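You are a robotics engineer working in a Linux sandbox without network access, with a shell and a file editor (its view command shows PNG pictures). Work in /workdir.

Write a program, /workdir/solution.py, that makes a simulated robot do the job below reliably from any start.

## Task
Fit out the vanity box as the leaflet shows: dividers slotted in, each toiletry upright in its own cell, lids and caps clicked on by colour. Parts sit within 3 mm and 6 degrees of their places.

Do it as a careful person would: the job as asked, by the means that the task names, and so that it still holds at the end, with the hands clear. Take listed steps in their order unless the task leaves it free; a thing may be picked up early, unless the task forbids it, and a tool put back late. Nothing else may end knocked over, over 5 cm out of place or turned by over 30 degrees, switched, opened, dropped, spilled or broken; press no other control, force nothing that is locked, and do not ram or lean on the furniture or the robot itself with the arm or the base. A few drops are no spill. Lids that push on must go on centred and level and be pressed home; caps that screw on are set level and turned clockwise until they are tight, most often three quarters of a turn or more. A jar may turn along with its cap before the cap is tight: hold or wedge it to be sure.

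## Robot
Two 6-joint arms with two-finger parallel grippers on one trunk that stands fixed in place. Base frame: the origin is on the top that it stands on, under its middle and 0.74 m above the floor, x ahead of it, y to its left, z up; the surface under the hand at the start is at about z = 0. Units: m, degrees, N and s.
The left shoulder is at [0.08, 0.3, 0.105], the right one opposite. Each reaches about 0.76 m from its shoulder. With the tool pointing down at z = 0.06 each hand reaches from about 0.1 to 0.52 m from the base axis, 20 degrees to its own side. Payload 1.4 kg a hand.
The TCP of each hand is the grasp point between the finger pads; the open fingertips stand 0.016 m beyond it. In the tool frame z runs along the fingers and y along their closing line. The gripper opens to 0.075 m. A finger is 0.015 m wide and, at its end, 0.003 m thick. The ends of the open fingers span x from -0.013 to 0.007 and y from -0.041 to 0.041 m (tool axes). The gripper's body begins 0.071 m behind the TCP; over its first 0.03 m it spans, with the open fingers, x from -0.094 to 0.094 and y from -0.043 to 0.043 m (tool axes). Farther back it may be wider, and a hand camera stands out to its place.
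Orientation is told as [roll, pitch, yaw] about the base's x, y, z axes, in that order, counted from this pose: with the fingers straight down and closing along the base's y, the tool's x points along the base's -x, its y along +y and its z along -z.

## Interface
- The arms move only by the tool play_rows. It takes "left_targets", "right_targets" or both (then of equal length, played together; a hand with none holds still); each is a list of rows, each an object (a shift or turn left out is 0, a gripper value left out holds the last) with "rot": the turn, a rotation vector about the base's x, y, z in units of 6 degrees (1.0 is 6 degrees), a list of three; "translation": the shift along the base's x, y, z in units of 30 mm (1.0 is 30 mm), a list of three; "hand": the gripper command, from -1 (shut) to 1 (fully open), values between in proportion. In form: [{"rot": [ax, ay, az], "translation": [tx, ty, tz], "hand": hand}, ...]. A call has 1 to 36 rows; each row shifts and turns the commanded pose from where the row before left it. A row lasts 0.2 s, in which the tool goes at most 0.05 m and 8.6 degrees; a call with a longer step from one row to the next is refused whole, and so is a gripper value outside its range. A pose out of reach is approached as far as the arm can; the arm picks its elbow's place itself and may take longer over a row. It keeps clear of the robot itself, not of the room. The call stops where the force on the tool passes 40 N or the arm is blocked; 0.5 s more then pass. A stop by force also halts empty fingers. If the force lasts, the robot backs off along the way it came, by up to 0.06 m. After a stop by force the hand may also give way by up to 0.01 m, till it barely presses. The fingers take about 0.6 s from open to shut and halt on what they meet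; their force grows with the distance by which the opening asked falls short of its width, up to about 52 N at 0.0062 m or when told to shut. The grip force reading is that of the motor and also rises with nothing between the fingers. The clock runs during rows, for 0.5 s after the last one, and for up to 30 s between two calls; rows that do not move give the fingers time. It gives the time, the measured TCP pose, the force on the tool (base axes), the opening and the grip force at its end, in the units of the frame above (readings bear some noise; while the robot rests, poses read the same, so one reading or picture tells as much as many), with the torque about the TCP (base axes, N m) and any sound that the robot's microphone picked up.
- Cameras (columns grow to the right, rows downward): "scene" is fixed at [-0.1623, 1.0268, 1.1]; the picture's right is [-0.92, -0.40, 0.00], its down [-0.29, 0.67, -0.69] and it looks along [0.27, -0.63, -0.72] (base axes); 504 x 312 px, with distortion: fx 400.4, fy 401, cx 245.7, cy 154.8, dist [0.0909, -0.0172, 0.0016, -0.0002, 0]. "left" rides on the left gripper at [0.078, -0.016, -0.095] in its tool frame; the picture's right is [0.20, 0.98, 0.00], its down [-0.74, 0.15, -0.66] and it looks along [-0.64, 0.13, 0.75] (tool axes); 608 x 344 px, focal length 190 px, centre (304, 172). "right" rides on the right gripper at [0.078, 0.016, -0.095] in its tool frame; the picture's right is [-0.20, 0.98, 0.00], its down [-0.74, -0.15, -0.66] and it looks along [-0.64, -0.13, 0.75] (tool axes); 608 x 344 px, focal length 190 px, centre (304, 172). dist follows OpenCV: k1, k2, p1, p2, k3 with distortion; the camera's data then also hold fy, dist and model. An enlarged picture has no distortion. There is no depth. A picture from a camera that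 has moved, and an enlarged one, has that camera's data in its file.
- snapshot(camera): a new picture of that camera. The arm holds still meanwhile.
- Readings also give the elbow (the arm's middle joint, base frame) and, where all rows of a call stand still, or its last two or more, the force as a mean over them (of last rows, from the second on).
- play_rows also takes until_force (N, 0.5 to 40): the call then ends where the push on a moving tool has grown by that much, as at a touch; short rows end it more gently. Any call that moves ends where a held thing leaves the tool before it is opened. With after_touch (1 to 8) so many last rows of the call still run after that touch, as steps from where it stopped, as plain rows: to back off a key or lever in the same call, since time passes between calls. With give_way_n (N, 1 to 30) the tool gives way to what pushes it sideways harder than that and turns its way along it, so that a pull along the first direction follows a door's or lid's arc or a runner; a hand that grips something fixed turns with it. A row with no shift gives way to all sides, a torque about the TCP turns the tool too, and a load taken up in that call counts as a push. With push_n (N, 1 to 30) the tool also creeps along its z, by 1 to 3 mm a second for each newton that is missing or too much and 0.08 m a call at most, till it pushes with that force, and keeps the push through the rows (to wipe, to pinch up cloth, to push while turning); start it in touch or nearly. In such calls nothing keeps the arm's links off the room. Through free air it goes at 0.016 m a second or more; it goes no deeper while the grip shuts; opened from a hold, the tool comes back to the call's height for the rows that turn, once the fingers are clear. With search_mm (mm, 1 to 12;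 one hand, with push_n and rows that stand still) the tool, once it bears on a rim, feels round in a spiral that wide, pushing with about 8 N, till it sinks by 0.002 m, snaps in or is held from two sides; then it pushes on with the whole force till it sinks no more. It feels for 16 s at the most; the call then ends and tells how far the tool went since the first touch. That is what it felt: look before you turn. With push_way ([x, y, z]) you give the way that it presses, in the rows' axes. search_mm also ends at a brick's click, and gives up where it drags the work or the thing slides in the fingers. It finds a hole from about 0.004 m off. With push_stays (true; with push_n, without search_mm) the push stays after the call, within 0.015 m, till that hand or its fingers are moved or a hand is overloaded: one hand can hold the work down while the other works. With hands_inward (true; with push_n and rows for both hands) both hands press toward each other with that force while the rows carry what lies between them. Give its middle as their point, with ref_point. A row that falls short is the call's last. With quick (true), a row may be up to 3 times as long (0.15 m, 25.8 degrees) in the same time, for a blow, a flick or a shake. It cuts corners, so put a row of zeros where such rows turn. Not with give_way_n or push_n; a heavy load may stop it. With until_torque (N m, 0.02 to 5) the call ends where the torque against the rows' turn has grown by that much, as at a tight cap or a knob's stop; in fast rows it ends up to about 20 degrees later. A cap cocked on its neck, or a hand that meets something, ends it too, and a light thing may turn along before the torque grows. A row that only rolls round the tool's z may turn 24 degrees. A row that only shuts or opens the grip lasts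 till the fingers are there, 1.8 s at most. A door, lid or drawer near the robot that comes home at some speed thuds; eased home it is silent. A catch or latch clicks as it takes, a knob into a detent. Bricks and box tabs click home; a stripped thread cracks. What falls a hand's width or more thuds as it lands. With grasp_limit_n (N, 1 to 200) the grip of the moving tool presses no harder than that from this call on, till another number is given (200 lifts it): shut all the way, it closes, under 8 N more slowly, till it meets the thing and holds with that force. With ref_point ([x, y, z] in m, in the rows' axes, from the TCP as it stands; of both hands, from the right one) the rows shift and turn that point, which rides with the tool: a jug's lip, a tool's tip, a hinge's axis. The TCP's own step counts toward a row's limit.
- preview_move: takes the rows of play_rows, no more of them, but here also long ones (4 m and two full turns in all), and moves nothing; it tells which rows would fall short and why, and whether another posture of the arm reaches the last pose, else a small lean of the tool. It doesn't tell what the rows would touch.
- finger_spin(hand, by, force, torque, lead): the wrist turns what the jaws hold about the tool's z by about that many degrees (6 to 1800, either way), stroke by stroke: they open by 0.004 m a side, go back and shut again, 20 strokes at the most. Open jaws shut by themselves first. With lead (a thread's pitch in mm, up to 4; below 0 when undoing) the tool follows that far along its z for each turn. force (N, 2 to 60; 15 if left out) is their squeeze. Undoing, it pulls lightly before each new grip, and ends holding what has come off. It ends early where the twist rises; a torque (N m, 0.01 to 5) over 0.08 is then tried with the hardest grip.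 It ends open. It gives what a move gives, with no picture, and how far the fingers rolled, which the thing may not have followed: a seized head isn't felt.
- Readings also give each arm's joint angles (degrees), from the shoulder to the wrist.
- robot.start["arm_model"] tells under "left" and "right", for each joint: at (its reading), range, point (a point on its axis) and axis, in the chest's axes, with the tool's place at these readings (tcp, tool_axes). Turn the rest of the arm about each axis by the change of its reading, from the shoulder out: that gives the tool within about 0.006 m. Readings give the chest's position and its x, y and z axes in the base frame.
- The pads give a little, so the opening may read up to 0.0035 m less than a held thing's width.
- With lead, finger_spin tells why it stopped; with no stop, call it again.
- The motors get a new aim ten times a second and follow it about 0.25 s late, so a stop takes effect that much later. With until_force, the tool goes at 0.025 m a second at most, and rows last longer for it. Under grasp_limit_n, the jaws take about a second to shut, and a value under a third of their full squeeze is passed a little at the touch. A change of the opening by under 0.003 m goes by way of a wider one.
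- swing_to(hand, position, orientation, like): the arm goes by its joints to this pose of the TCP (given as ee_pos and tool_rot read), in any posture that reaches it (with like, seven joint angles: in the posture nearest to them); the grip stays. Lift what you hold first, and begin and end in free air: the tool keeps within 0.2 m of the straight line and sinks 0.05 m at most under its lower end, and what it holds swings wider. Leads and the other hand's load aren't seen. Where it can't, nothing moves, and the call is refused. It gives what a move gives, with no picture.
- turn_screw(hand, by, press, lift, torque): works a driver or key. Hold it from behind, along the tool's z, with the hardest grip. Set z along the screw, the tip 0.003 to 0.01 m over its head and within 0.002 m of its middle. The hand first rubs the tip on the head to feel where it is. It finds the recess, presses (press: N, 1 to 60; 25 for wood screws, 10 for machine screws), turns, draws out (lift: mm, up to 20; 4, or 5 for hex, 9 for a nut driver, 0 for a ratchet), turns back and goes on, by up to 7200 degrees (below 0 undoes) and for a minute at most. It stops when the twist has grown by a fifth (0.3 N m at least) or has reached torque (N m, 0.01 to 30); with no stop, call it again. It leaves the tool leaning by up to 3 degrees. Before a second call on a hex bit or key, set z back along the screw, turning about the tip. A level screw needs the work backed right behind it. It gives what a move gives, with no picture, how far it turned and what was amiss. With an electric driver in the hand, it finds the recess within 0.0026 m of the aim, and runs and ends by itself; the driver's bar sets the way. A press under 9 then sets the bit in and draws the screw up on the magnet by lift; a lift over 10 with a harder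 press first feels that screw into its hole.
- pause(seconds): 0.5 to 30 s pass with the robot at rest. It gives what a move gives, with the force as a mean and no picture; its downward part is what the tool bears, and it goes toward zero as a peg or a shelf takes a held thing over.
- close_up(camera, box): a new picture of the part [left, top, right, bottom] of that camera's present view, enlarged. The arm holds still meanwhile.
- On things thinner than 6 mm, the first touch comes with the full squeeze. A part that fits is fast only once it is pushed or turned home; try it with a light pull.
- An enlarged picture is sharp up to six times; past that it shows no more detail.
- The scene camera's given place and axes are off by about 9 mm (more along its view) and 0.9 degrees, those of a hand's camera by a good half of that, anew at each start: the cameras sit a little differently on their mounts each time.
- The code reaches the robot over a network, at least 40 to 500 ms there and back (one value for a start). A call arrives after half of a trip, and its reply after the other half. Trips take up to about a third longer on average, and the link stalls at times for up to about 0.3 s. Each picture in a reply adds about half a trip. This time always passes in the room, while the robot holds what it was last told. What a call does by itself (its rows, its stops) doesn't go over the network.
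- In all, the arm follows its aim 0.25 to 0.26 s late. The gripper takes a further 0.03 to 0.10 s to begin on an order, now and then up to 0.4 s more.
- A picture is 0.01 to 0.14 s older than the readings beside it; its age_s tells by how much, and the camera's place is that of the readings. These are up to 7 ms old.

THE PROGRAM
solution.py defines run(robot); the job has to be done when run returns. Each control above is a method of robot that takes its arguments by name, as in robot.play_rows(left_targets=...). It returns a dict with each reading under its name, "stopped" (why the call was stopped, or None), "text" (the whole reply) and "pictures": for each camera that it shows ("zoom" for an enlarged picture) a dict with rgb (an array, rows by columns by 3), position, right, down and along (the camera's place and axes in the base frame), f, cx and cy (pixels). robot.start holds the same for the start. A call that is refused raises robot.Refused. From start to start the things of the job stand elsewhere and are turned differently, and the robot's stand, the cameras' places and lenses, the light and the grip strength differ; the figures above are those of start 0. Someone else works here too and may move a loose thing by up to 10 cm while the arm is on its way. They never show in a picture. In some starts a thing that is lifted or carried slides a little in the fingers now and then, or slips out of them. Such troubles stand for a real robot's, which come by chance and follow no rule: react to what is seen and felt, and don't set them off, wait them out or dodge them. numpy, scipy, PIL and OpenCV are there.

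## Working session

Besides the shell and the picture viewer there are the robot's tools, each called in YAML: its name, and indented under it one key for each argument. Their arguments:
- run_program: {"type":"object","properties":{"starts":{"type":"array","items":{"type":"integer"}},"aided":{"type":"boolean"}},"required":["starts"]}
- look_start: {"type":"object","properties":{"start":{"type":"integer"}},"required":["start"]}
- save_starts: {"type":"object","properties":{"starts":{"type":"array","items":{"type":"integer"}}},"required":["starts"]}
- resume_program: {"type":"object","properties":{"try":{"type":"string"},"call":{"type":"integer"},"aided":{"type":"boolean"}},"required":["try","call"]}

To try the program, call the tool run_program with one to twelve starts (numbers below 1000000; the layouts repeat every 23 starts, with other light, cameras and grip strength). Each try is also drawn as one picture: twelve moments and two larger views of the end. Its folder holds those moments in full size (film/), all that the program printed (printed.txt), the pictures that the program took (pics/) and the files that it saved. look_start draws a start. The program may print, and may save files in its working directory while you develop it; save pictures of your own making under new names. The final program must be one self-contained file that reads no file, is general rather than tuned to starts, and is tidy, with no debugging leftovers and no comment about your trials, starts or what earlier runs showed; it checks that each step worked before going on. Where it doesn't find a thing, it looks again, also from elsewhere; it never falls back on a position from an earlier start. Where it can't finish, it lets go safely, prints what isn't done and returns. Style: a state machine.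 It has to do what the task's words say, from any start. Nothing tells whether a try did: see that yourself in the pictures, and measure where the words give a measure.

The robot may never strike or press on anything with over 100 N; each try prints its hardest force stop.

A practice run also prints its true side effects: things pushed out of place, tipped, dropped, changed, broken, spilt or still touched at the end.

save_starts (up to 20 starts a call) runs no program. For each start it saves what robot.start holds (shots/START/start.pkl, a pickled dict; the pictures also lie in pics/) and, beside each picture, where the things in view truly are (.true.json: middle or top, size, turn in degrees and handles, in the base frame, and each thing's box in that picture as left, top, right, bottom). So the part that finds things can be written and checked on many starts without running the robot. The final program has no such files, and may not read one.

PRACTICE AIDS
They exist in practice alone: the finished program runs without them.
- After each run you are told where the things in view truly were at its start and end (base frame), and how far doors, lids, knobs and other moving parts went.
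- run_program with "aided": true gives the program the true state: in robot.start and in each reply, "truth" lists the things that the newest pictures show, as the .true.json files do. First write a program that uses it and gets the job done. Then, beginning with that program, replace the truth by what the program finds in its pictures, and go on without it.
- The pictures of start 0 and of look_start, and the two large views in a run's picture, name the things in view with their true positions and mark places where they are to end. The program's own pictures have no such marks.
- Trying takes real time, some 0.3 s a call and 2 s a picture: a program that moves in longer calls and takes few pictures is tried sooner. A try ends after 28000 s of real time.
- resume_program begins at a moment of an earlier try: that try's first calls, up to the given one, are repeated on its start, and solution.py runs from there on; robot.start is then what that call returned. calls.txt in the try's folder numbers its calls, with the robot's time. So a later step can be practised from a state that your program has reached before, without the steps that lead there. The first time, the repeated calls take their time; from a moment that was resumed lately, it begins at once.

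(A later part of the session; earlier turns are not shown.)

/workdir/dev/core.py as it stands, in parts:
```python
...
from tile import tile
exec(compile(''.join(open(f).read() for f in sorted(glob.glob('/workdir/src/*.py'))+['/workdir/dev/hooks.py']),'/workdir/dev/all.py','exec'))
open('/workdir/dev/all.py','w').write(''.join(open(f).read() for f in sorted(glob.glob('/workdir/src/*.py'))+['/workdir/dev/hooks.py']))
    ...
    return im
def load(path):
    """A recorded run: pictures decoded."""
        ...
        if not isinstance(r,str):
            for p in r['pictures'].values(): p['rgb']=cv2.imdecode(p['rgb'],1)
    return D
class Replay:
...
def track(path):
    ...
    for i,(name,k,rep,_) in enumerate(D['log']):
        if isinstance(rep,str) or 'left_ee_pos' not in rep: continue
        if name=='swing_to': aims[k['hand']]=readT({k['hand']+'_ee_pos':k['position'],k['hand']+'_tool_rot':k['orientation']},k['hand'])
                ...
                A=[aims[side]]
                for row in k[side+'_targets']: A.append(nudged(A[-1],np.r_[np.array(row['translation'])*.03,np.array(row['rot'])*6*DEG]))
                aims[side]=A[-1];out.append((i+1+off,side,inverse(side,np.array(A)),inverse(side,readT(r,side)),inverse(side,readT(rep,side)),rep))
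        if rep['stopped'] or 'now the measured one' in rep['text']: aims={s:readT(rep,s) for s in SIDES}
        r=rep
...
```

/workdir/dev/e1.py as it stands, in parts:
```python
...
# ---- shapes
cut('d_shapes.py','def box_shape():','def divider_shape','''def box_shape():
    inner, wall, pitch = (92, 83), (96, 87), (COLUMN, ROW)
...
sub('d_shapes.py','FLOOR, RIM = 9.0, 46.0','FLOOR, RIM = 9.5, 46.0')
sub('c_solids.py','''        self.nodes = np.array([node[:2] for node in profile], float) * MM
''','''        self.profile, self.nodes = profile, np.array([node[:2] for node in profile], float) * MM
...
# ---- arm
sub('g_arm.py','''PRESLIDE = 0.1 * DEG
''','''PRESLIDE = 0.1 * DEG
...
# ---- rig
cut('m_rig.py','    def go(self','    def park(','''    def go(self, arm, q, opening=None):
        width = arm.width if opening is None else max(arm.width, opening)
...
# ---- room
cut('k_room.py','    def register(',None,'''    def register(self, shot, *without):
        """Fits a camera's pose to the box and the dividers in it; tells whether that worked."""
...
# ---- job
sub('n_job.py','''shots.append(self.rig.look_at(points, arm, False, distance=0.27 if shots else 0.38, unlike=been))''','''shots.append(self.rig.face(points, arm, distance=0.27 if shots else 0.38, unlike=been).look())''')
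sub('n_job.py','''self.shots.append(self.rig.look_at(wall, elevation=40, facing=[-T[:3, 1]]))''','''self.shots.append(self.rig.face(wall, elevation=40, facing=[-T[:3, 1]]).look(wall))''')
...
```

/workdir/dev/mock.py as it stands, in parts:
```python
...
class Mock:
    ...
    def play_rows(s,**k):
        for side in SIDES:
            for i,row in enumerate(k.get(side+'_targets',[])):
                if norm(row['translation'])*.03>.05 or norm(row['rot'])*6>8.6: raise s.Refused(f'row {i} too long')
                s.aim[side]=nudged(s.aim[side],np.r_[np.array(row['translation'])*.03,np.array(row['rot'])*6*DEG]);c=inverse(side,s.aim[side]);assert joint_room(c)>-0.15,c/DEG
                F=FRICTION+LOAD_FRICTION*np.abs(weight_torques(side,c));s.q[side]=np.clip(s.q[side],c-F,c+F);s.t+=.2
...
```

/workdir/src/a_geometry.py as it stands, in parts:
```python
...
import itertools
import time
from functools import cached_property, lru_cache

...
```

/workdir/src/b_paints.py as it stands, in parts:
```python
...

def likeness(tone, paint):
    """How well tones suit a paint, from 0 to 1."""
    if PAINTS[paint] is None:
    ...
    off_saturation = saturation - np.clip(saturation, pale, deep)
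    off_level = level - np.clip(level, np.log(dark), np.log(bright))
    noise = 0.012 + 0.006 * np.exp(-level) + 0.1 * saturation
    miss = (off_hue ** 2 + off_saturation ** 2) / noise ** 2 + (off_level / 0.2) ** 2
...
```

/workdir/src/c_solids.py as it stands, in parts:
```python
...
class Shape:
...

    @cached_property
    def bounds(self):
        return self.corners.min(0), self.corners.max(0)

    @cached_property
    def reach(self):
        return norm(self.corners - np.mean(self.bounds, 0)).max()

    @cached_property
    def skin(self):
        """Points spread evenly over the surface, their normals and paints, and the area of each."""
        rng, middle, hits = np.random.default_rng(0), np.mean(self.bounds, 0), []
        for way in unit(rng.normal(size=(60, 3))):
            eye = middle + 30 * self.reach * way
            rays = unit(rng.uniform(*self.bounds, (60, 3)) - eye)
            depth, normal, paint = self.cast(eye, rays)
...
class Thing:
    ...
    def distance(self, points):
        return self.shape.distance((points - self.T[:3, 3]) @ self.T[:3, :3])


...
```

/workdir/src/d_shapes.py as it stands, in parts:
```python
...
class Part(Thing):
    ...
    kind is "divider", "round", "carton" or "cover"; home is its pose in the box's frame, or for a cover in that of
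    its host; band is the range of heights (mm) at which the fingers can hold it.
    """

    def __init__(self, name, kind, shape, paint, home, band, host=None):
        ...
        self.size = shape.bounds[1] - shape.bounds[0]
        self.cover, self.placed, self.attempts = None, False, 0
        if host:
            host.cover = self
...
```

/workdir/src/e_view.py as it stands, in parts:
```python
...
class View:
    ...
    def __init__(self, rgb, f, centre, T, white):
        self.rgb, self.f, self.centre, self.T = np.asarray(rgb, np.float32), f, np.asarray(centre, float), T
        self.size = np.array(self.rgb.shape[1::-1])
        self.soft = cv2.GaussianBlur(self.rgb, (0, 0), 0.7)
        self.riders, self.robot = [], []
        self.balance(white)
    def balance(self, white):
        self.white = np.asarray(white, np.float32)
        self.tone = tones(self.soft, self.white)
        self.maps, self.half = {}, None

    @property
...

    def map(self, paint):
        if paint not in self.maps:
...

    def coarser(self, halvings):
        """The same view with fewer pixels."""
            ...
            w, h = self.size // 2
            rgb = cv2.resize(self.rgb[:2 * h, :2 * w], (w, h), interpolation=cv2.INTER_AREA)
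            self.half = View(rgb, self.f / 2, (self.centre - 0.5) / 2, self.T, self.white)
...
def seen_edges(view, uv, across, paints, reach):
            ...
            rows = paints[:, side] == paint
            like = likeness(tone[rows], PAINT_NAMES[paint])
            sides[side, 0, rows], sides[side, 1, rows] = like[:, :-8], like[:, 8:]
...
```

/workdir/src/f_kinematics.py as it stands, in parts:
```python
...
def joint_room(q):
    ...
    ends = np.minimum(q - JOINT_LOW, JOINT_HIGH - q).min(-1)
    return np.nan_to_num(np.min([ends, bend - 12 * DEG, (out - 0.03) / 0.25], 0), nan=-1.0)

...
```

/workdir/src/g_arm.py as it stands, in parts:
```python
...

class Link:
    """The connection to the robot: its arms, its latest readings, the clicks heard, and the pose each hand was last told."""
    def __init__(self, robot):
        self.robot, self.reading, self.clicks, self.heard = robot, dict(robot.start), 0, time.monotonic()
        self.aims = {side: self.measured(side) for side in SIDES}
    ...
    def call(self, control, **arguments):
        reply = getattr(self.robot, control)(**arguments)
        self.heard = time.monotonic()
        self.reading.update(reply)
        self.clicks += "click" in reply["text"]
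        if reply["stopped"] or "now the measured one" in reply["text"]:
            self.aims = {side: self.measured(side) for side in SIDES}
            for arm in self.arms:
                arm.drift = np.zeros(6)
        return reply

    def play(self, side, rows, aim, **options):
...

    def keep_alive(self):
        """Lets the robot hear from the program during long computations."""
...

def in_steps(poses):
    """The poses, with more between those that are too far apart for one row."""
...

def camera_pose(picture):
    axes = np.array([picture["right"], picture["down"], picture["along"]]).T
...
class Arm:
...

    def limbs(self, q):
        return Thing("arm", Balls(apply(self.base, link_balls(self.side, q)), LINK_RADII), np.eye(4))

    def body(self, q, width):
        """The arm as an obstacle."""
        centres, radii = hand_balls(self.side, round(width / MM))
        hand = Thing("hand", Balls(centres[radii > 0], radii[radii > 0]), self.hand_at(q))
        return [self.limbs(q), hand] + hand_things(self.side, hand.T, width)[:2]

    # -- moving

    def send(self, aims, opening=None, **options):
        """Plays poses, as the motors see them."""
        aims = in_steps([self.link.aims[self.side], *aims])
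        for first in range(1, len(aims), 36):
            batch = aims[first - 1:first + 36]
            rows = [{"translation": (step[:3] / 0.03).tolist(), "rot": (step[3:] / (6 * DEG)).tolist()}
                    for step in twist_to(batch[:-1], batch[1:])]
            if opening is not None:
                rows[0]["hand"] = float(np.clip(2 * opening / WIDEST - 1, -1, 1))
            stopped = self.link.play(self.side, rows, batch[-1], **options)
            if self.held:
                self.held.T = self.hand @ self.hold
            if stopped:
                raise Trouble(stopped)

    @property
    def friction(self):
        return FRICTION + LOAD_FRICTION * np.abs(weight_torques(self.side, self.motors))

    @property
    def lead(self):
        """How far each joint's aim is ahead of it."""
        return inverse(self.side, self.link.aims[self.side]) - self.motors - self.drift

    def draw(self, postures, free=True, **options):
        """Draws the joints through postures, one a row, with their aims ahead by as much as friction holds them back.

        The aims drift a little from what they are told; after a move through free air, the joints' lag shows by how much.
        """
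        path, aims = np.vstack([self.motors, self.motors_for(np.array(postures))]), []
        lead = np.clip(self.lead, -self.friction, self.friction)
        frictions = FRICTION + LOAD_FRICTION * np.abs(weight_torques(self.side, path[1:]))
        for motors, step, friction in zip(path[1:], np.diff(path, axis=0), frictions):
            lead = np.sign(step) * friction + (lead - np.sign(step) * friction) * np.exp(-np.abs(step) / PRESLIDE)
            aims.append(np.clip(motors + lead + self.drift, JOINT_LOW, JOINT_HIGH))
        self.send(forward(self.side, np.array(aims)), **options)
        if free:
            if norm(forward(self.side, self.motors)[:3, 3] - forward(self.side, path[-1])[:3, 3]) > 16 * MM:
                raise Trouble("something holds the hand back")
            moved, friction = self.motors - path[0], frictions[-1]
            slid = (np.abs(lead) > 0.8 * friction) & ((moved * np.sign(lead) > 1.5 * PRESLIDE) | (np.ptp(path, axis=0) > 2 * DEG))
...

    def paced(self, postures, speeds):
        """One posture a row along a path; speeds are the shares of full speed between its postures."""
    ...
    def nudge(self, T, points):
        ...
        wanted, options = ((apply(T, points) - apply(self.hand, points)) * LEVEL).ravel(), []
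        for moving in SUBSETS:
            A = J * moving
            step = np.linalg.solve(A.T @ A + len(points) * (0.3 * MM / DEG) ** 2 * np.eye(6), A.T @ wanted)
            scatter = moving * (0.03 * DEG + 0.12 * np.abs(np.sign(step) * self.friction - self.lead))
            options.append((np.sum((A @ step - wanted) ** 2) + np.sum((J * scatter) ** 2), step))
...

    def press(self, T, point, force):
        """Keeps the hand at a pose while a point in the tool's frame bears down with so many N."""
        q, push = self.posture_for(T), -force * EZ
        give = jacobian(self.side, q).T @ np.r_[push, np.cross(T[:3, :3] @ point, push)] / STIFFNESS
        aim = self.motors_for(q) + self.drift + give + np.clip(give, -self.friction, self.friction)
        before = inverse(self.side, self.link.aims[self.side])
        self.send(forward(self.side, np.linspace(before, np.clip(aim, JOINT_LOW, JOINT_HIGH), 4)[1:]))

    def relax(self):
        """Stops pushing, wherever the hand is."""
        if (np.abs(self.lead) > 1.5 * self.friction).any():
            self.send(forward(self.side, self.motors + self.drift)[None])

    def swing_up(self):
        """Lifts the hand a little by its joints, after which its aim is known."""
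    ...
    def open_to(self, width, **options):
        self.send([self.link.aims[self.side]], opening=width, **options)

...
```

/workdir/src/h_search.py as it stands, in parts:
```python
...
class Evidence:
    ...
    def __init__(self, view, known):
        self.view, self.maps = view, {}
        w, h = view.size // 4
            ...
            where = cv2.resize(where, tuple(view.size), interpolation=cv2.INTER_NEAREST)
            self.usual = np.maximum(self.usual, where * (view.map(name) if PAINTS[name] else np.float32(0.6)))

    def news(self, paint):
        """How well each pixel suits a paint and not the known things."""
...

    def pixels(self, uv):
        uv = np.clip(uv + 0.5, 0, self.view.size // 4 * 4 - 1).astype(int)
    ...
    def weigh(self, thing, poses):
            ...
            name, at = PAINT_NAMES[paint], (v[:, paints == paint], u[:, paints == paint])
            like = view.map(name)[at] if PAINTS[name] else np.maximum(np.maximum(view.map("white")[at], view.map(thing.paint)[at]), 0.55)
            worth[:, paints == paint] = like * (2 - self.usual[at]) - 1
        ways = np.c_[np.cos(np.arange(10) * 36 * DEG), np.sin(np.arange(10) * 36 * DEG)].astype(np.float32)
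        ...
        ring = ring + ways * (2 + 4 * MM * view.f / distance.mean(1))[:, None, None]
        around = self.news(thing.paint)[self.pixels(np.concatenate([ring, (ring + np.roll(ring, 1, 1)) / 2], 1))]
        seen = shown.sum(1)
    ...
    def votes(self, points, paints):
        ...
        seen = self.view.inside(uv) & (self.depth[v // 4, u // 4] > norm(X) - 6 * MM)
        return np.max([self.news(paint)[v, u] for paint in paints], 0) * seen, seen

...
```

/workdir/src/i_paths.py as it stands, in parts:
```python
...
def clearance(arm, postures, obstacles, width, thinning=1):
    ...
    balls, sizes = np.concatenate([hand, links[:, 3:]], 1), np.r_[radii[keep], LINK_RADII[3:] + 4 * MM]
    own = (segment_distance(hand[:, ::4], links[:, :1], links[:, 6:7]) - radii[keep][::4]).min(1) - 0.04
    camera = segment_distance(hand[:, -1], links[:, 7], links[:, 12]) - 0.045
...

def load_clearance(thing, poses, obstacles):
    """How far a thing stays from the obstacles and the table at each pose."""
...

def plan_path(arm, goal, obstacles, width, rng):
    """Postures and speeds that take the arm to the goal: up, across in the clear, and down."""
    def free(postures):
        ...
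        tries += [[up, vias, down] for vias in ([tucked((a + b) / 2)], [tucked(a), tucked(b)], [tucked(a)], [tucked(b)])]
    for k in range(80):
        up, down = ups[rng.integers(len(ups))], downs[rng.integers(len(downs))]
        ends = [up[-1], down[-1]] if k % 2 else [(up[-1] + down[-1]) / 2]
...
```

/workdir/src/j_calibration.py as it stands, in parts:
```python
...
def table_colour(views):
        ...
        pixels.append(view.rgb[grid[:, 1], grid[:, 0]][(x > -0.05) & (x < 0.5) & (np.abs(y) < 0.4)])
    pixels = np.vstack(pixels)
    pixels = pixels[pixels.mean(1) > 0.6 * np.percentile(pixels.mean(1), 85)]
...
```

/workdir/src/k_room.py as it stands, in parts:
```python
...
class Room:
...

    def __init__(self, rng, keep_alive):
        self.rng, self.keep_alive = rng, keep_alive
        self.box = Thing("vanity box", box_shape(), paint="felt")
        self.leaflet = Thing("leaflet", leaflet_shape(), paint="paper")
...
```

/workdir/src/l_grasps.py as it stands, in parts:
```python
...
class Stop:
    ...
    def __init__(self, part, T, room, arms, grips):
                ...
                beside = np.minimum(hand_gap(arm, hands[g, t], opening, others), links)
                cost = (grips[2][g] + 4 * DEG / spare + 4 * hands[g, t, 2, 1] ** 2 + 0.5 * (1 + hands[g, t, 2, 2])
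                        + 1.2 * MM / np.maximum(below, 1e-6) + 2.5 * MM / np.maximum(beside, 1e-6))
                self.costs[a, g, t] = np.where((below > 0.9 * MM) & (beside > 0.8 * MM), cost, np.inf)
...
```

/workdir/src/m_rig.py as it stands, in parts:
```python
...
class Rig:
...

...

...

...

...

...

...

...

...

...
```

```bash
cd /workdir/dev && cat > e2.py <<'EOT'
from edit import *
import re
# ---- no heartbeat
sub('a_geometry.py','import time\n','')
cut('g_arm.py','    def keep_alive(self):','def in_steps','\n')
sub('g_arm.py','self.robot, self.reading, self.clicks, self.heard = robot, dict(robot.start), 0, time.monotonic()','self.robot, self.reading, self.clicks = robot, dict(robot.start), 0')
sub('g_arm.py','        self.heard = time.monotonic()\n','')
sub('k_room.py','''    def __init__(self, rng, keep_alive):
        self.rng, self.keep_alive = rng, keep_alive
''','''    def __init__(self, rng):
        self.rng = rng
''')
for f in ('k_room.py','l_grasps.py'):
    p='/workdir/src/'+f;s=open(p).read();open(p,'w').write(re.sub(r' +(self|room)\.keep_alive\(\)\n','',s))
sub('n_job.py','''        link = Link(robot)
        self.room = Room(self.rng, link.keep_alive)
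        self.rig = Rig(link, self.room, self.rng)
''','''        self.room = Room(self.rng)
        self.rig = Rig(Link(robot), self.room, self.rng)
''')
# ---- memory
sub('c_solids.py','''        return self.shape.distance((points - self.T[:3, 3]) @ self.T[:3, :3])
''','''        local = (points - self.T[:3, 3]) @ self.T[:3, :3]
        return np.concatenate([self.shape.distance(local[k:k + 2000]) for k in range(0, len(local), 2000)])
''')
sub('e_view.py','''        self.rgb, self.f, self.centre, self.T = np.asarray(rgb, np.float32), f, np.asarray(centre, float), T
        self.size = np.array(self.rgb.shape[1::-1])
        self.soft = cv2.GaussianBlur(self.rgb, (0, 0), 0.7)
''','''        self.rgb, self.f, self.centre, self.T = rgb, f, np.asarray(centre, float), T
        self.size = np.array(rgb.shape[1::-1])
        self.soft = cv2.GaussianBlur(np.float32(rgb), (0, 0), 0.7)
''')
sub('e_view.py','''        self.white = np.asarray(white, np.float32)
        self.tone = tones(self.soft, self.white)
        self.maps, self.half = {}, None
''','''        self.white, self.likes, self.half = np.asarray(white, np.float32), {}, None
''')
cut('e_view.py','    def map(self, paint):','    def coarser','''    @cached_property
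    def palette(self):
        """The picture's colours, and for each pixel which of them it has."""
        shifts = np.array([16, 8, 0])
        codes, index = np.unique(np.rint(self.soft).astype(int) @ (1 << shifts), return_inverse=True)
        return np.float32(codes[:, None] >> shifts & 255), np.int32(index).reshape(self.soft.shape[:2])

    def like(self, paint, at=...):
        """How well the pixels at (rows, columns) suit a paint."""
        colours, index = self.palette
        if paint not in self.likes:
            self.likes[paint] = likeness(tones(colours, self.white), paint)
        return self.likes[paint][index[at]]

''')
sub('e_view.py','rgb = cv2.resize(self.rgb[:2 * h, :2 * w], (w, h)','rgb = cv2.resize(np.float32(self.rgb[:2 * h, :2 * w]), (w, h)')
sub('h_search.py','self.view, self.maps = view, {}','self.view = view')
sub('h_search.py','(view.map(name) if PAINTS[name] else np.float32(0.6))','(view.like(name) if PAINTS[name] else np.float32(0.6))')
cut('h_search.py','    def news(','    def pixels','''    def news(self, paint, at):
        """How well the pixels at (rows, columns) suit a paint and not the known things."""
        return self.view.like(paint, at) * (1 - self.usual[at])

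''')
sub('h_search.py','''            like = view.map(name)[at] if PAINTS[name] else np.maximum(np.maximum(view.map("white")[at], view.map(thing.paint)[at]), 0.55)
''','''            like = view.like(name, at) if PAINTS[name] else np.maximum(view.like("white", at), view.like(thing.paint, at)).clip(0.55)
''')
sub('h_search.py','self.news(thing.paint)[self.pixels(np.concatenate([ring, (ring + np.roll(ring, 1, 1)) / 2], 1))]','self.news(thing.paint, self.pixels(np.concatenate([ring, (ring + np.roll(ring, 1, 1)) / 2], 1)))')
sub('h_search.py','self.news(paint)[v, u]','self.news(paint, (v, u))')
sub('j_calibration.py','pixels = np.vstack(pixels)','pixels = np.float32(np.vstack(pixels))')
sub('n_job.py','''            if self.room.find_front(self.shots):
                return self.choose
''','''            if self.room.find_front(self.shots):
                self.shots = []
                return self.choose
''')
# ---- shade
sub('b_paints.py','''def likeness(tone, paint):
    """How well tones suit a paint, from 0 to 1."""''','''def likeness(tone, paint, shade=False):
    """How well tones suit a paint, from 0 to 1; with shade, it counts little that they are too dark."""''')
sub('b_paints.py','''    off_level = level - np.clip(level, np.log(dark), np.log(bright))
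''','''    off_level = np.maximum(level - np.clip(level, np.log(dark), np.log(bright)), -0.19 if shade else -9)
''')
sub('e_view.py','like = likeness(tone[rows], PAINT_NAMES[paint])','like = likeness(tone[rows], PAINT_NAMES[paint], shade=True)')
# ---- arm
sub('f_kinematics.py','bend - 12 * DEG','bend - 20 * DEG')
sub('g_arm.py','''        if reply["stopped"] or "now the measured one" in reply["text"]:
            self.aims = {side: self.measured(side) for side in SIDES}
            for arm in self.arms:
                arm.drift = np.zeros(6)
        return reply
''','''        for arm in self.arms:
            if reply["stopped"] or "now the measured one" in reply["text"] or arm.side + " hand out of reach" in reply["text"]:
                self.aims[arm.side], arm.drift = self.measured(arm.side), np.zeros(6)
        return reply
''')
sub('g_arm.py','''def camera_pose(''','''def rows_for(poses):
    return [{"translation": (step[:3] / 0.03).tolist(), "rot": (step[3:] / (6 * DEG)).tolist()}
            for step in twist_to(poses[:-1], poses[1:])]


def camera_pose(''')
cut('g_arm.py','    def send(','    def paced(','''    def send(self, aims, opening=None, **options):
        """Plays the joints' aims, one a row; longer moves are first put to the robot, which may find them out of bounds."""
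        told = self.link.aims[self.side]
        poses = in_steps([told] + [nudged(T, -self.drift) for T in forward(self.side, np.clip(aims, JOINT_LOW, JOINT_HIGH))])
        if len(poses) > 5:
            keys = np.unique(np.linspace(0, len(poses) - 1, 37).round().astype(int))
            verdict = self.link.robot.preview_move(**{self.side + "_targets": rows_for(poses[keys])})["text"]
            if "fall short" in verdict:
                raise Trouble("the robot would not get there: " + verdict[verdict.find("(row"):][:70])
        for first in range(0, len(poses) - 1, 36):
            batch = poses[first:first + 37]
            self.play(rows_for(batch), batch[-1], opening, **options)
            if self.link.aims[self.side] is not told and norm(twist_to(self.link.aims[self.side], batch[-1])) > 0.05:
                raise Trouble("the robot did not get there")

    def play(self, rows, aim, opening=None, **options):
        if opening is not None:
            rows[0]["hand"] = float(np.clip(2 * opening / WIDEST - 1, -1, 1))
        stopped = self.link.play(self.side, rows, aim, **options)
        if self.held:
            self.held.T = self.hand @ self.hold
        if stopped:
            raise Trouble(stopped)

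    def friction(self, motors):
        return FRICTION + LOAD_FRICTION * np.abs(weight_torques(self.side, motors))

    def give(self, motors, point, force):
        """How far the joints' aims must lie beyond them for a point in the tool's frame to bear down with so many N."""
        points, axes, T = chain(self.side, motors)
        return np.sum(np.cross(apply(T, point)[..., None, :] - points, -force * EZ) * axes, -1) / STIFFNESS

    def bearing(self, motors):
        """The aims at which the joints, without friction, would stay as they are under the load in the hand."""
        return motors + (self.give(motors, apply(self.hold, self.held.middle), -self.held.weight) if self.held else 0)

    @property
    def aims(self):
        aims = inverse(self.side, nudged(self.link.aims[self.side], self.drift))
        return self.motors if np.isnan(aims).any() else aims

    @property
    def lead(self):
        """How far each joint's aim is ahead of it."""
        return self.aims - self.bearing(self.motors)

    def draw(self, postures, **options):
        """Draws the joints through postures, one a row, with their aims ahead by as much as friction holds them back.

        The robot's aim drifts a little from what it is told; afterwards the joints' lag shows by how much.
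        """
        path = np.vstack([self.motors, self.motors_for(np.array(postures))])
        frictions = self.friction(path)
        leads = [np.clip(self.lead, -frictions[0], frictions[0])]
        for step, friction in zip(np.diff(path, axis=0), frictions[1:]):
            leads.append(np.sign(step) * friction + (leads[-1] - np.sign(step) * friction) * np.exp(-np.abs(step) / PRESLIDE))
        self.send(self.bearing(path[1:]) + leads[1:], **options)
        lead, friction, moved = leads[-1], frictions[-1], self.motors - path[0]
        slid = (np.abs(lead) > 0.8 * friction) & ((moved * np.sign(lead) > 1.5 * PRESLIDE) | (np.ptp(path, axis=0) > 2 * DEG))
        lag = np.where(slid, lead, np.clip(self.lead, -friction, friction))
        drift = twist_to(self.link.aims[self.side], forward(self.side, self.bearing(self.motors) + lag))
        self.drift = drift / max(1, norm(drift[:3]) / (14 * MM), norm(drift[3:]) / (3.5 * DEG))
        if len(postures) > 1: LINES.append(f"      drift {self.side[0]} {(drift * U6).round(1)} {self.held.name if self.held else ''} z{np.sign(forward(self.side, path[-1])[2, 3] - forward(self.side, path[max(0, len(path) - 4)])[2, 3])} q3 {self.motors[2] / DEG:.0f}")  # dev
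        if norm(forward(self.side, self.motors)[:3, 3] - forward(self.side, path[-1])[:3, 3]) > 22 * MM:
            raise Trouble("something holds the hand back")

''')
sub('g_arm.py','''np.abs(np.sign(step) * self.friction - self.lead))''','''np.abs(np.sign(step) * friction - lead))''')
sub('g_arm.py','''        for moving in SUBSETS:
''','''        friction, lead = self.friction(self.motors), self.lead
        for moving in SUBSETS:
''')
cut('g_arm.py','    def press(','    def swing_up(','''    def press(self, T, point, force):
        """Keeps the hand at a pose while a point in the tool's frame bears down with so many N."""
        motors = self.motors_for(self.posture_for(T))
        give, friction = self.give(motors, point, force), self.friction(motors)
        self.send(np.linspace(self.aims, motors + give + np.clip(give, -friction, friction), 4)[1:])

    def relax(self):
        """Stops pushing, wherever the hand is."""
        if (np.abs(self.lead) > 1.5 * self.friction(self.motors)).any():
            self.send(self.motors[None])

''')
sub('g_arm.py','''        self.send([self.link.aims[self.side]], opening=width, **options)''','''        self.play([{}], self.link.aims[self.side], width, **options)''')
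sub('g_arm.py','''            if self.link.aims[self.side] is not told and norm(twist_to(self.link.aims[self.side], batch[-1])) > 0.05:
''','''            if norm(twist_to(self.link.aims[self.side], batch[-1])[:3]) > 0.03:
''')
sub('g_arm.py','''        told = self.link.aims[self.side]
        poses = in_steps([told] + [nudged(T, -self.drift) for T in forward(self.side, np.clip(aims, JOINT_LOW, JOINT_HIGH))])
''','''        poses = [nudged(T, -self.drift) for T in forward(self.side, np.clip(aims, JOINT_LOW, JOINT_HIGH))]
        poses = in_steps([self.link.aims[self.side]] + poses)
''')
sub('g_arm.py','''    def limbs(self, q):
        return Thing("arm", Balls(apply(self.base, link_balls(self.side, q)), LINK_RADII), np.eye(4))

    def body(self, q, width):
        """The arm as an obstacle."""
        centres, radii = hand_balls(self.side, round(width / MM))
        hand = Thing("hand", Balls(centres[radii > 0], radii[radii > 0]), self.hand_at(q))
        return [self.limbs(q), hand] + hand_things(self.side, hand.T, width)[:2]
''','''    def limbs(self, q, margin=0.0):
        return Thing("arm", Balls(apply(self.base, link_balls(self.side, q)), LINK_RADII + margin), np.eye(4))

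    def body(self, q, width, margin=0.0):
        """The arm as an obstacle."""
        centres, radii = hand_balls(self.side, round(width / MM))
        hand = Thing("hand", Balls(centres[radii > 0], radii[radii > 0] + margin), self.hand_at(q))
        return [self.limbs(q, margin), hand] + hand_things(self.side, hand.T, width)[:2]
''')
# ---- guard
cut('i_paths.py','    own = (segment_distance','def load_clearance','''    return np.min([gaps(balls, sizes, obstacles), (balls[..., 2] - sizes).min(1), own_clearance(arm, postures, width)], 0)


def own_clearance(arm, postures, width):
    """How far the hand stays from where the robot, going by its motors, takes it to meet its own arm."""
    (centres, radii), motors = hand_balls(arm.side, round(width / MM)), arm.motors_for(postures)
    keep = (radii > 0) | (np.arange(len(radii)) % 13 < 2)
    hand, links = apply(forward(arm.side, motors), centres[keep]), link_balls(arm.side, motors)
    upper = (segment_distance(hand, links[:, :1], links[:, 6:7]) - radii[keep]).min(1) - 0.054
    return np.minimum(upper, segment_distance(hand[:, -1], links[:, 7], links[:, 12]) - 0.045)


''')
sub('m_rig.py','''    def other_body(self, arm):
        other = self.other(arm)
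        return other.body(other.posture, other.width)
''','''    def other_body(self, arm, margin=0.0):
        other = self.other(arm)
        return other.body(other.posture, other.width, margin)
''')
sub('m_rig.py','''arm.held and arm.held.cover) + self.other_body(arm)''','''arm.held and arm.held.cover) + self.other_body(arm, 15 * MM)''')
cut('m_rig.py','    def go(self','    def park(','''    def go(self, arm, q, opening=None):
        """Goes to a posture, by another way if the robot will not take the first."""
        width = arm.width if opening is None else max(arm.width, opening)
        for detour in range(4):
            try:
                return arm.follow(*plan_path(arm, q, self.obstacles(arm), width, self.rng, detour), opening=opening)
            except OutOfBounds:
                if detour == 3:
                    raise

''')
sub('g_arm.py','''class Link:''','''class OutOfBounds(Trouble):
    """The robot would not make a move in full, so it was not begun."""


class Link:''')
sub('g_arm.py','''raise Trouble("the robot would not get there: " + verdict[verdict.find("(row"):][:70])''','''say("preview", self.side, verdict[verdict.find("(row"):][:90], len(keys))  # dev
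                raise OutOfBounds("the robot would not get there")''')
sub('i_paths.py','''def plan_path(arm, goal, obstacles, width, rng):
    """Postures and speeds that take the arm to the goal: up, across in the clear, and down."""''','''def plan_path(arm, goal, obstacles, width, rng, detour=False):
    """Postures and speeds that take the arm to the goal: up, across in the clear, and down; a detour is a random way."""''')
sub('i_paths.py','''    for k in range(80):
''','''    if detour:
        tries = []
    for k in range(80):
''')
cut('m_rig.py','    def descend(','    def withdraw(','''    def descend(self, arm, hand, down_to=0.0, insist=True):
        """Comes straight down toward a pose of the hand, aiming so far short of it; tells how far above that aim it ends.

        Friction may halt the arm early, so it insists once where that is near.
        """
        way = EZ if arm.held else way_out(hand)
        aim = shifted(hand, down_to * way)
        q = arm.posture_for(aim)
        if arm.room(q) < -1.5 * DEG:
            raise OutOfBounds("a pose is out of reach")
        arm.follow(rise(arm, q, (arm.hand - aim)[:3, 3] @ way - 2 * MM, way)[::-1], 0.3)
        short = (arm.hand - aim)[:3, 3] @ way
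        return self.descend(arm, hand, down_to, False) if insist and 3 * MM < short < 12 * MM else short

''')
cut('m_rig.py','    def call_witness(','    def watch_held(','''    def call_witness(self, arm, points, facing, elevation):
        """Brings the other hand's camera to where it sees some points from the side; None if it cannot get there."""
        witness = self.other(arm)
        if witness.width > 8 * MM:
            witness.open_to(4 * MM)
        try:
            return self.face(points, witness, distance=0.23, elevation=elevation, facing=facing)
        except Trouble:
            return None

    def testimony(self, witness, points=None):
        """A witness's picture, placed by how the box shows in it and enlarged round any points; none if the box does not."""
        shot = witness and witness.look(self.room.box.corners)
        if not shot or not self.room.register(shot):
            return []
        if points is not None:
            camera, shot = shot.T, witness.look(points)
            shot.T = camera
        return [shot]

''')
# ---- weights, shunned poses
sub('d_shapes.py','''        self.cover, self.placed, self.attempts = None, False, 0
''','''        self.weight = {"divider": 0.15, "cover": 0.05}.get(kind, 0.8)
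        self.cover, self.placed, self.attempts, self.shunned = None, False, 0, []
''')
sub('d_shapes.py','''    its host; band is the range of heights (mm) at which the fingers can hold it.
''','''    its host; band is the range of heights (mm) at which the fingers can hold it. shunned lists the arms and poses of
    their hands with which handling it went wrong.
''')
sub('l_grasps.py','''                self.costs[a, g, t] = np.where(''','''                for off in (twist_to(hands[g, t], T) for who, T in part.shunned if who is arm):
                    cost += 3 * np.exp(-(norm(off[:, :3]) / 0.04) ** 2 - (norm(off[:, 3:]) / (25 * DEG)) ** 2)
                self.costs[a, g, t] = np.where(''')
sub('l_grasps.py','''for who, T in part.shunned if who is arm):''','''for who, tried in part.shunned if who is arm):''')
sub('l_grasps.py','''twist_to(hands[g, t], T)''','''twist_to(hands[g, t], tried)''')
sub('l_grasps.py','''4 * DEG / spare + 4 * hands''','''4 * DEG / spare + 2 * np.maximum(0, 1 - postures[:, 2] / (70 * DEG)) + 4 * hands''')
sub('l_grasps.py''','''                        + 1.2 * MM''','''                        + 1.2 * MM''')
# ---- job
p='/workdir/src/n_job.py';s=open(p).read();s=s.replace(', free=False','');open(p,'w').write(s)
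sub('n_job.py','if self.rig.descend(arm, hand, -depth) > 3 * MM:','if self.rig.descend(arm, hand, -depth, False) > 3 * MM:')
sub('n_job.py','''        rig.watch_box(arm)
        rig.watch_held(arm, [arm.look(around(part, 8 * MM))], 6)
        self.line_up(DEPTH + 3 * MM, axis.reshape(-1, 3), 1.2 * MM)
''','''        points = np.vstack([part.corners, part.at(self.room.goal(part)).corners + 0.02 * EZ])
        self.witness = rig.call_witness(arm, points, [arm.hand[:3, 1], -arm.hand[:3, 1]], 45)
        self.measure(6)
        self.line_up(DEPTH + 3 * MM, axis.reshape(-1, 3), 1.2 * MM)
''')
sub('n_job.py','''        rig.watch_box(arm)
        rig.watch_held(arm, [arm.look(around(part, 8 * MM))], 1.5)
''','''        self.measure(1.5)
''')
sub('n_job.py','''    def line_up(''','''    def measure(self, error, points=None, beside=None):
        """Finds, with both cameras, how the held part stands to the box, if it has shifted by up to so many mm."""
        arm, points = self.leg.arm, around(self.part, 6 * MM) if points is None else points
        self.rig.watch_box(arm)
        self.rig.watch_held(arm, [arm.look(points)] + self.rig.testimony(self.witness, points), error, beside)

    def line_up(''')
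sub('n_job.py','''            rig.watch_box(arm)
            rig.watch_held(arm, [arm.look(points)] + rig.testimony(self.witness, points), error, {host: STANDING})
''','''            self.measure(error, points, {host: STANDING})
''')
sub('n_job.py','(self.rig.testimony(self.witness, points) if self.witness else [])','self.rig.testimony(self.witness, points)')
p='/workdir/src/n_job.py';s=open(p).read();s=s.replace('        self.witness.look(points)  # dev','        self.witness and self.witness.look(points)  # dev');open(p,'w').write(s)
sub('n_job.py','rig.descend(arm, self.target(), -1.5 * MM)','rig.descend(arm, self.target(), -1.5 * MM, False)')
sub('n_job.py','short = rig.descend(arm, hand, -MM)','short = rig.descend(arm, hand, -MM, False)')
sub('n_job.py','''            rig.descend(arm, hand, above)
            if above < 0:''','''            rig.descend(arm, hand, above, above > 0)
            if above < 0:''')
cut('n_job.py','    def recover(self):','    def finish(','''    def recover(self):
        """After any trouble: backs off with what is still held, or else with open fingers."""
        if not self.leg:
            return None
        part, leg, arm = self.part, self.leg, self.leg.arm
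        for each in self.arms:
            each.relax()
        part.shunned.append((arm, (leg.end if arm.held else leg.start) @ leg.grip))
        if arm.held and arm.width > max(MM, leg.width - 6 * MM):
            self.rig.withdraw(arm, self.room.lift_for(part, part.T))
            part.attempts += 1
            if part.attempts > 5:  # dev
                return None  # dev
            return self.carry
        arm.held = None
        if arm.hand[2, 3] < 0.13:
            arm.open_to(min(WIDEST, max(arm.width, leg.width + 2 * PLAY)))
            self.rig.withdraw(arm, 0.05)
        return self.choose

''')
sub('n_job.py','self.troubles < 60','self.troubles < 25')
EOT
python3 e2.py; cat > recorder.py <<'EOT'


# ---- development only
import pickle, time, traceback, resource
class Recorder:
    def __init__(s, robot):
        s.robot, s.start, s.Refused, s.log = robot, robot.start, robot.Refused, []
        s.pics = open('pics.bin', 'wb')
    def small(s, r):
        if isinstance(r, str): return r
        out = {}
        for n, p in (r.get('pictures') or {}).items():
            data = cv2.imencode('.png', np.ascontiguousarray(p['rgb']), [cv2.IMWRITE_PNG_COMPRESSION, 1])[1].tobytes()
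            out[n] = {**p, 'rgb': (s.pics.tell(), len(data))}; s.pics.write(data)
        return {**r, 'pictures': out}
    def __getattr__(s, name):
        def call(**k):
            t = time.time()
            try:
                r = getattr(s.robot, name)(**k)
            except s.Refused as e:
                s.log.append((name, k, str(e), 0)); print('REFUSED', name, e); raise
            s.log.append((name, k, s.small(r), time.time() - t))
            if r['stopped']: print(f'   [{len(s.log)}] stopped:', r['stopped'][:110])
            if 'hand out of reach' in r['text']: say('SHORT', r['text'].split('as the arm can:')[1][:110].split('\n')[0])
            return r
        return call
    def dump(s, **more):
        pickle.dump(dict(start=s.small(s.start), log=s.log, **more), open('log.pkl', 'wb')); s.pics.close()
_run = run
def run(robot):
    global REC, NOTES
    REC = Recorder(robot); NOTES = []; t = time.time(); c = time.process_time()
    try:
        _run(REC)
    except Exception:
        print(traceback.format_exc()[-900:])
    finally:
        print(f'calls {len(REC.log)} pics {sum(n in ("snapshot", "close_up") for n, *_ in REC.log)} real {time.time() - t:.0f} cpu {time.process_time() - c:.0f} MB {resource.getrusage(0).ru_maxrss // 1000}')
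        REC.dump(notes=NOTES, states=STATES, offset=OFFSET0); open('say.txt', 'w').write('\n'.join(LINES))
EOT
python3 - <<'EOT'
p='/workdir/dev/core.py';s=open(p).read()
s=s.replace("""            for p in r['pictures'].values(): p['rgb']=cv2.imdecode(p['rgb'],1)
""","""            for k,p in r['pictures'].items():
                if isinstance(p['rgb'],tuple): r['pictures'][k]=Lazy(p,path)
                else: p['rgb']=cv2.imdecode(p['rgb'],1)
""").replace("def load(path):","""class Lazy(dict):
    def __init__(s,p,path): super().__init__(p);s.path=path
    def __getitem__(s,k):
        v=super().__getitem__(k)
        if k!='rgb': return v
        f=open(s.path+'/pics.bin','rb');f.seek(v[0]);return cv2.imdecode(np.frombuffer(f.read(v[1]),np.uint8),1)
def load(path):""")
s=s.replace("np.array(row['translation'])*.03,np.array(row['rot'])*6*DEG]))","np.array(row.get('translation',[0,0,0]))*.03,np.array(row.get('rot',[0,0,0]))*6*DEG]))")
s=s.replace("        if rep['stopped'] or 'now the measured one' in rep['text']: aims={s:readT(rep,s) for s in SIDES}","        for s in SIDES:\n            if rep['stopped'] or 'now the measured one' in rep['text'] or s+' hand out of reach' in rep['text']: aims[s]=readT(rep,s)")
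s=s.replace("if isinstance(rep,str) or 'left_ee_pos' not in rep: continue","if isinstance(rep,str) or 'left_ee_pos' not in rep or name=='preview_move': continue")
open(p,'w').write(s)
p='/workdir/dev/mock.py';s=open(p).read()
s=s.replace("            for i,row in enumerate(k.get(side+'_targets',[])):\n","            for i,row in enumerate(k.get(side+'_targets',[])):\n                row={'translation':[0,0,0],'rot':[0,0,0],**row}\n")
s+="\n    def preview_move(s,**k): return dict(text='every row is in reach')\n"
open(p,'w').write(s)
EOT
cat p1.py; cat data.py | head -40; grep -n "verdict" ../src/g_arm.py; tail -5 /workdir/runs/022_start3/calls.txt; df -h /workdir | tail -1
```

```text
from data import *
import time
for n in map(int,sys.argv[1:]):
    D=load(f'/workdir/runs/{"014" if n in (0,1,2,3,4,5,6,7,8,10,11) else "015"}_start{n}');link=Link(Replay(D));arms=link.arms
    for a,e in zip(arms,D['notes'][-1]['errors']): a.errors=e
    R=room_of(n);b,P,M=true_things(n,R.box.T);R.box.T=b.T;R.unsure=False;t=time.time()
    for p,q in zip(R.parts[4:],P[4:]):
        if q.T is not None:
            p.T=q.T;z=p.corners[:,2].min();p.T=shifted(p.T,EZ*((0.008 if z>0.004 else 0)-z))
    out=[]
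    for p in R.parts:
        nm=p.name.split();nm=nm[0][:4]+nm[-1][0];s=''
        if p.T is None: p.T=R.goal(p);continue
        try:
            for k in range(4):
                leg=plan_leg(p,R,arms);lean=-np.arctan2(-(leg.grip[:3,2]@(np.cross(leg.grip[:3,1],EZ))),-leg.grip[2,2])/DEG
                s+=f'{leg.arm.side[0].upper()}{lean:.0f}'+(f'({leg.note[0]:.0f})' if k==0 else '');p.T=leg.end
                if abs(p.T[2,2]+0.309)<.01: p.T=p.T@pose(R=rot(p.T[:3,:3].T@unit(np.cross(p.T[:3,2],EZ))*18*DEG));R.ground(p)
                if leg.final: break
            if k or leg.note[0]>9.5: out.append(nm+':'+s)
        except Trouble as e:
            out.append(nm+':FAIL'+s)
        p.T=R.goal(p)
    print(n,f'{time.time()-t:.0f}s',' '.join(out),flush=True)
from core import *
def survey(n):
    D=load(f'/workdir/runs/{"014" if n in (0,1,2,3,4,5,6,7,8,10,11) else "015"}_start{n}')
    link=Link(Replay(D));arms={a.side:a for a in link.arms};end=D['notes'][-1];V=[]
    for a,e,w in zip(arms.values(),end['errors'],end['white']): a.errors,a.white=e,w
    for k in D['notes'][:-1]:
        v=Shot(list(D['log'][k['call']][2]['pictures'].values())[0],arms[k['side']]);v.stance={arms[s]:x for s,x in k['stance'].items()};v.place();V.append(v)
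    return V,end['box'],arms
def true_things(n,box):
    """Truth in the calibrated frame."""
    from mock import truth_pose
    T=truth(n);P=leaflet_parts();b=Thing('vanity box',box_shape());b.T=truth_pose(next(t for t in T if t['name']=='vanity box'),b)
    flip=abs(wrap(heading(box[:,0])-heading(b.T[:,0])))>np.pi/2
    M=box@pose(R=rot(EZ*np.pi*flip))@inv(b.T);b.T=M@b.T
    for t in T:
        p=next((p for p in P if p.name==t['name'] and p.T is None),None)
        if p: p.T=M@truth_pose(t,p)
    return b,P,M
def room_of(n,V=None):
    D=pickle.load(open(f'/workdir/dev/room{n}.pkl','rb'));R=Room(np.random.default_rng(0));R.bound(D['back'],D['right'])
    for x,T in zip([R.box,R.leaflet]+R.boards+R.parts,D['T']): x.T=T
    return R
158:            verdict = self.link.robot.preview_move(**{self.side + "_targets": rows_for(poses[keys])})["text"]
159:            if "fall short" in verdict:
160:                say("preview", self.side, verdict[verdict.find("(row"):][:90], len(keys))  # dev
475 66.1 s preview_move
476 66.2 s preview_move
477 66.2 s preview_move
478 66.3 s preview_move
479 66.4 s preview_move
/dev/vda        252G  2.9G   79G   4% /
```

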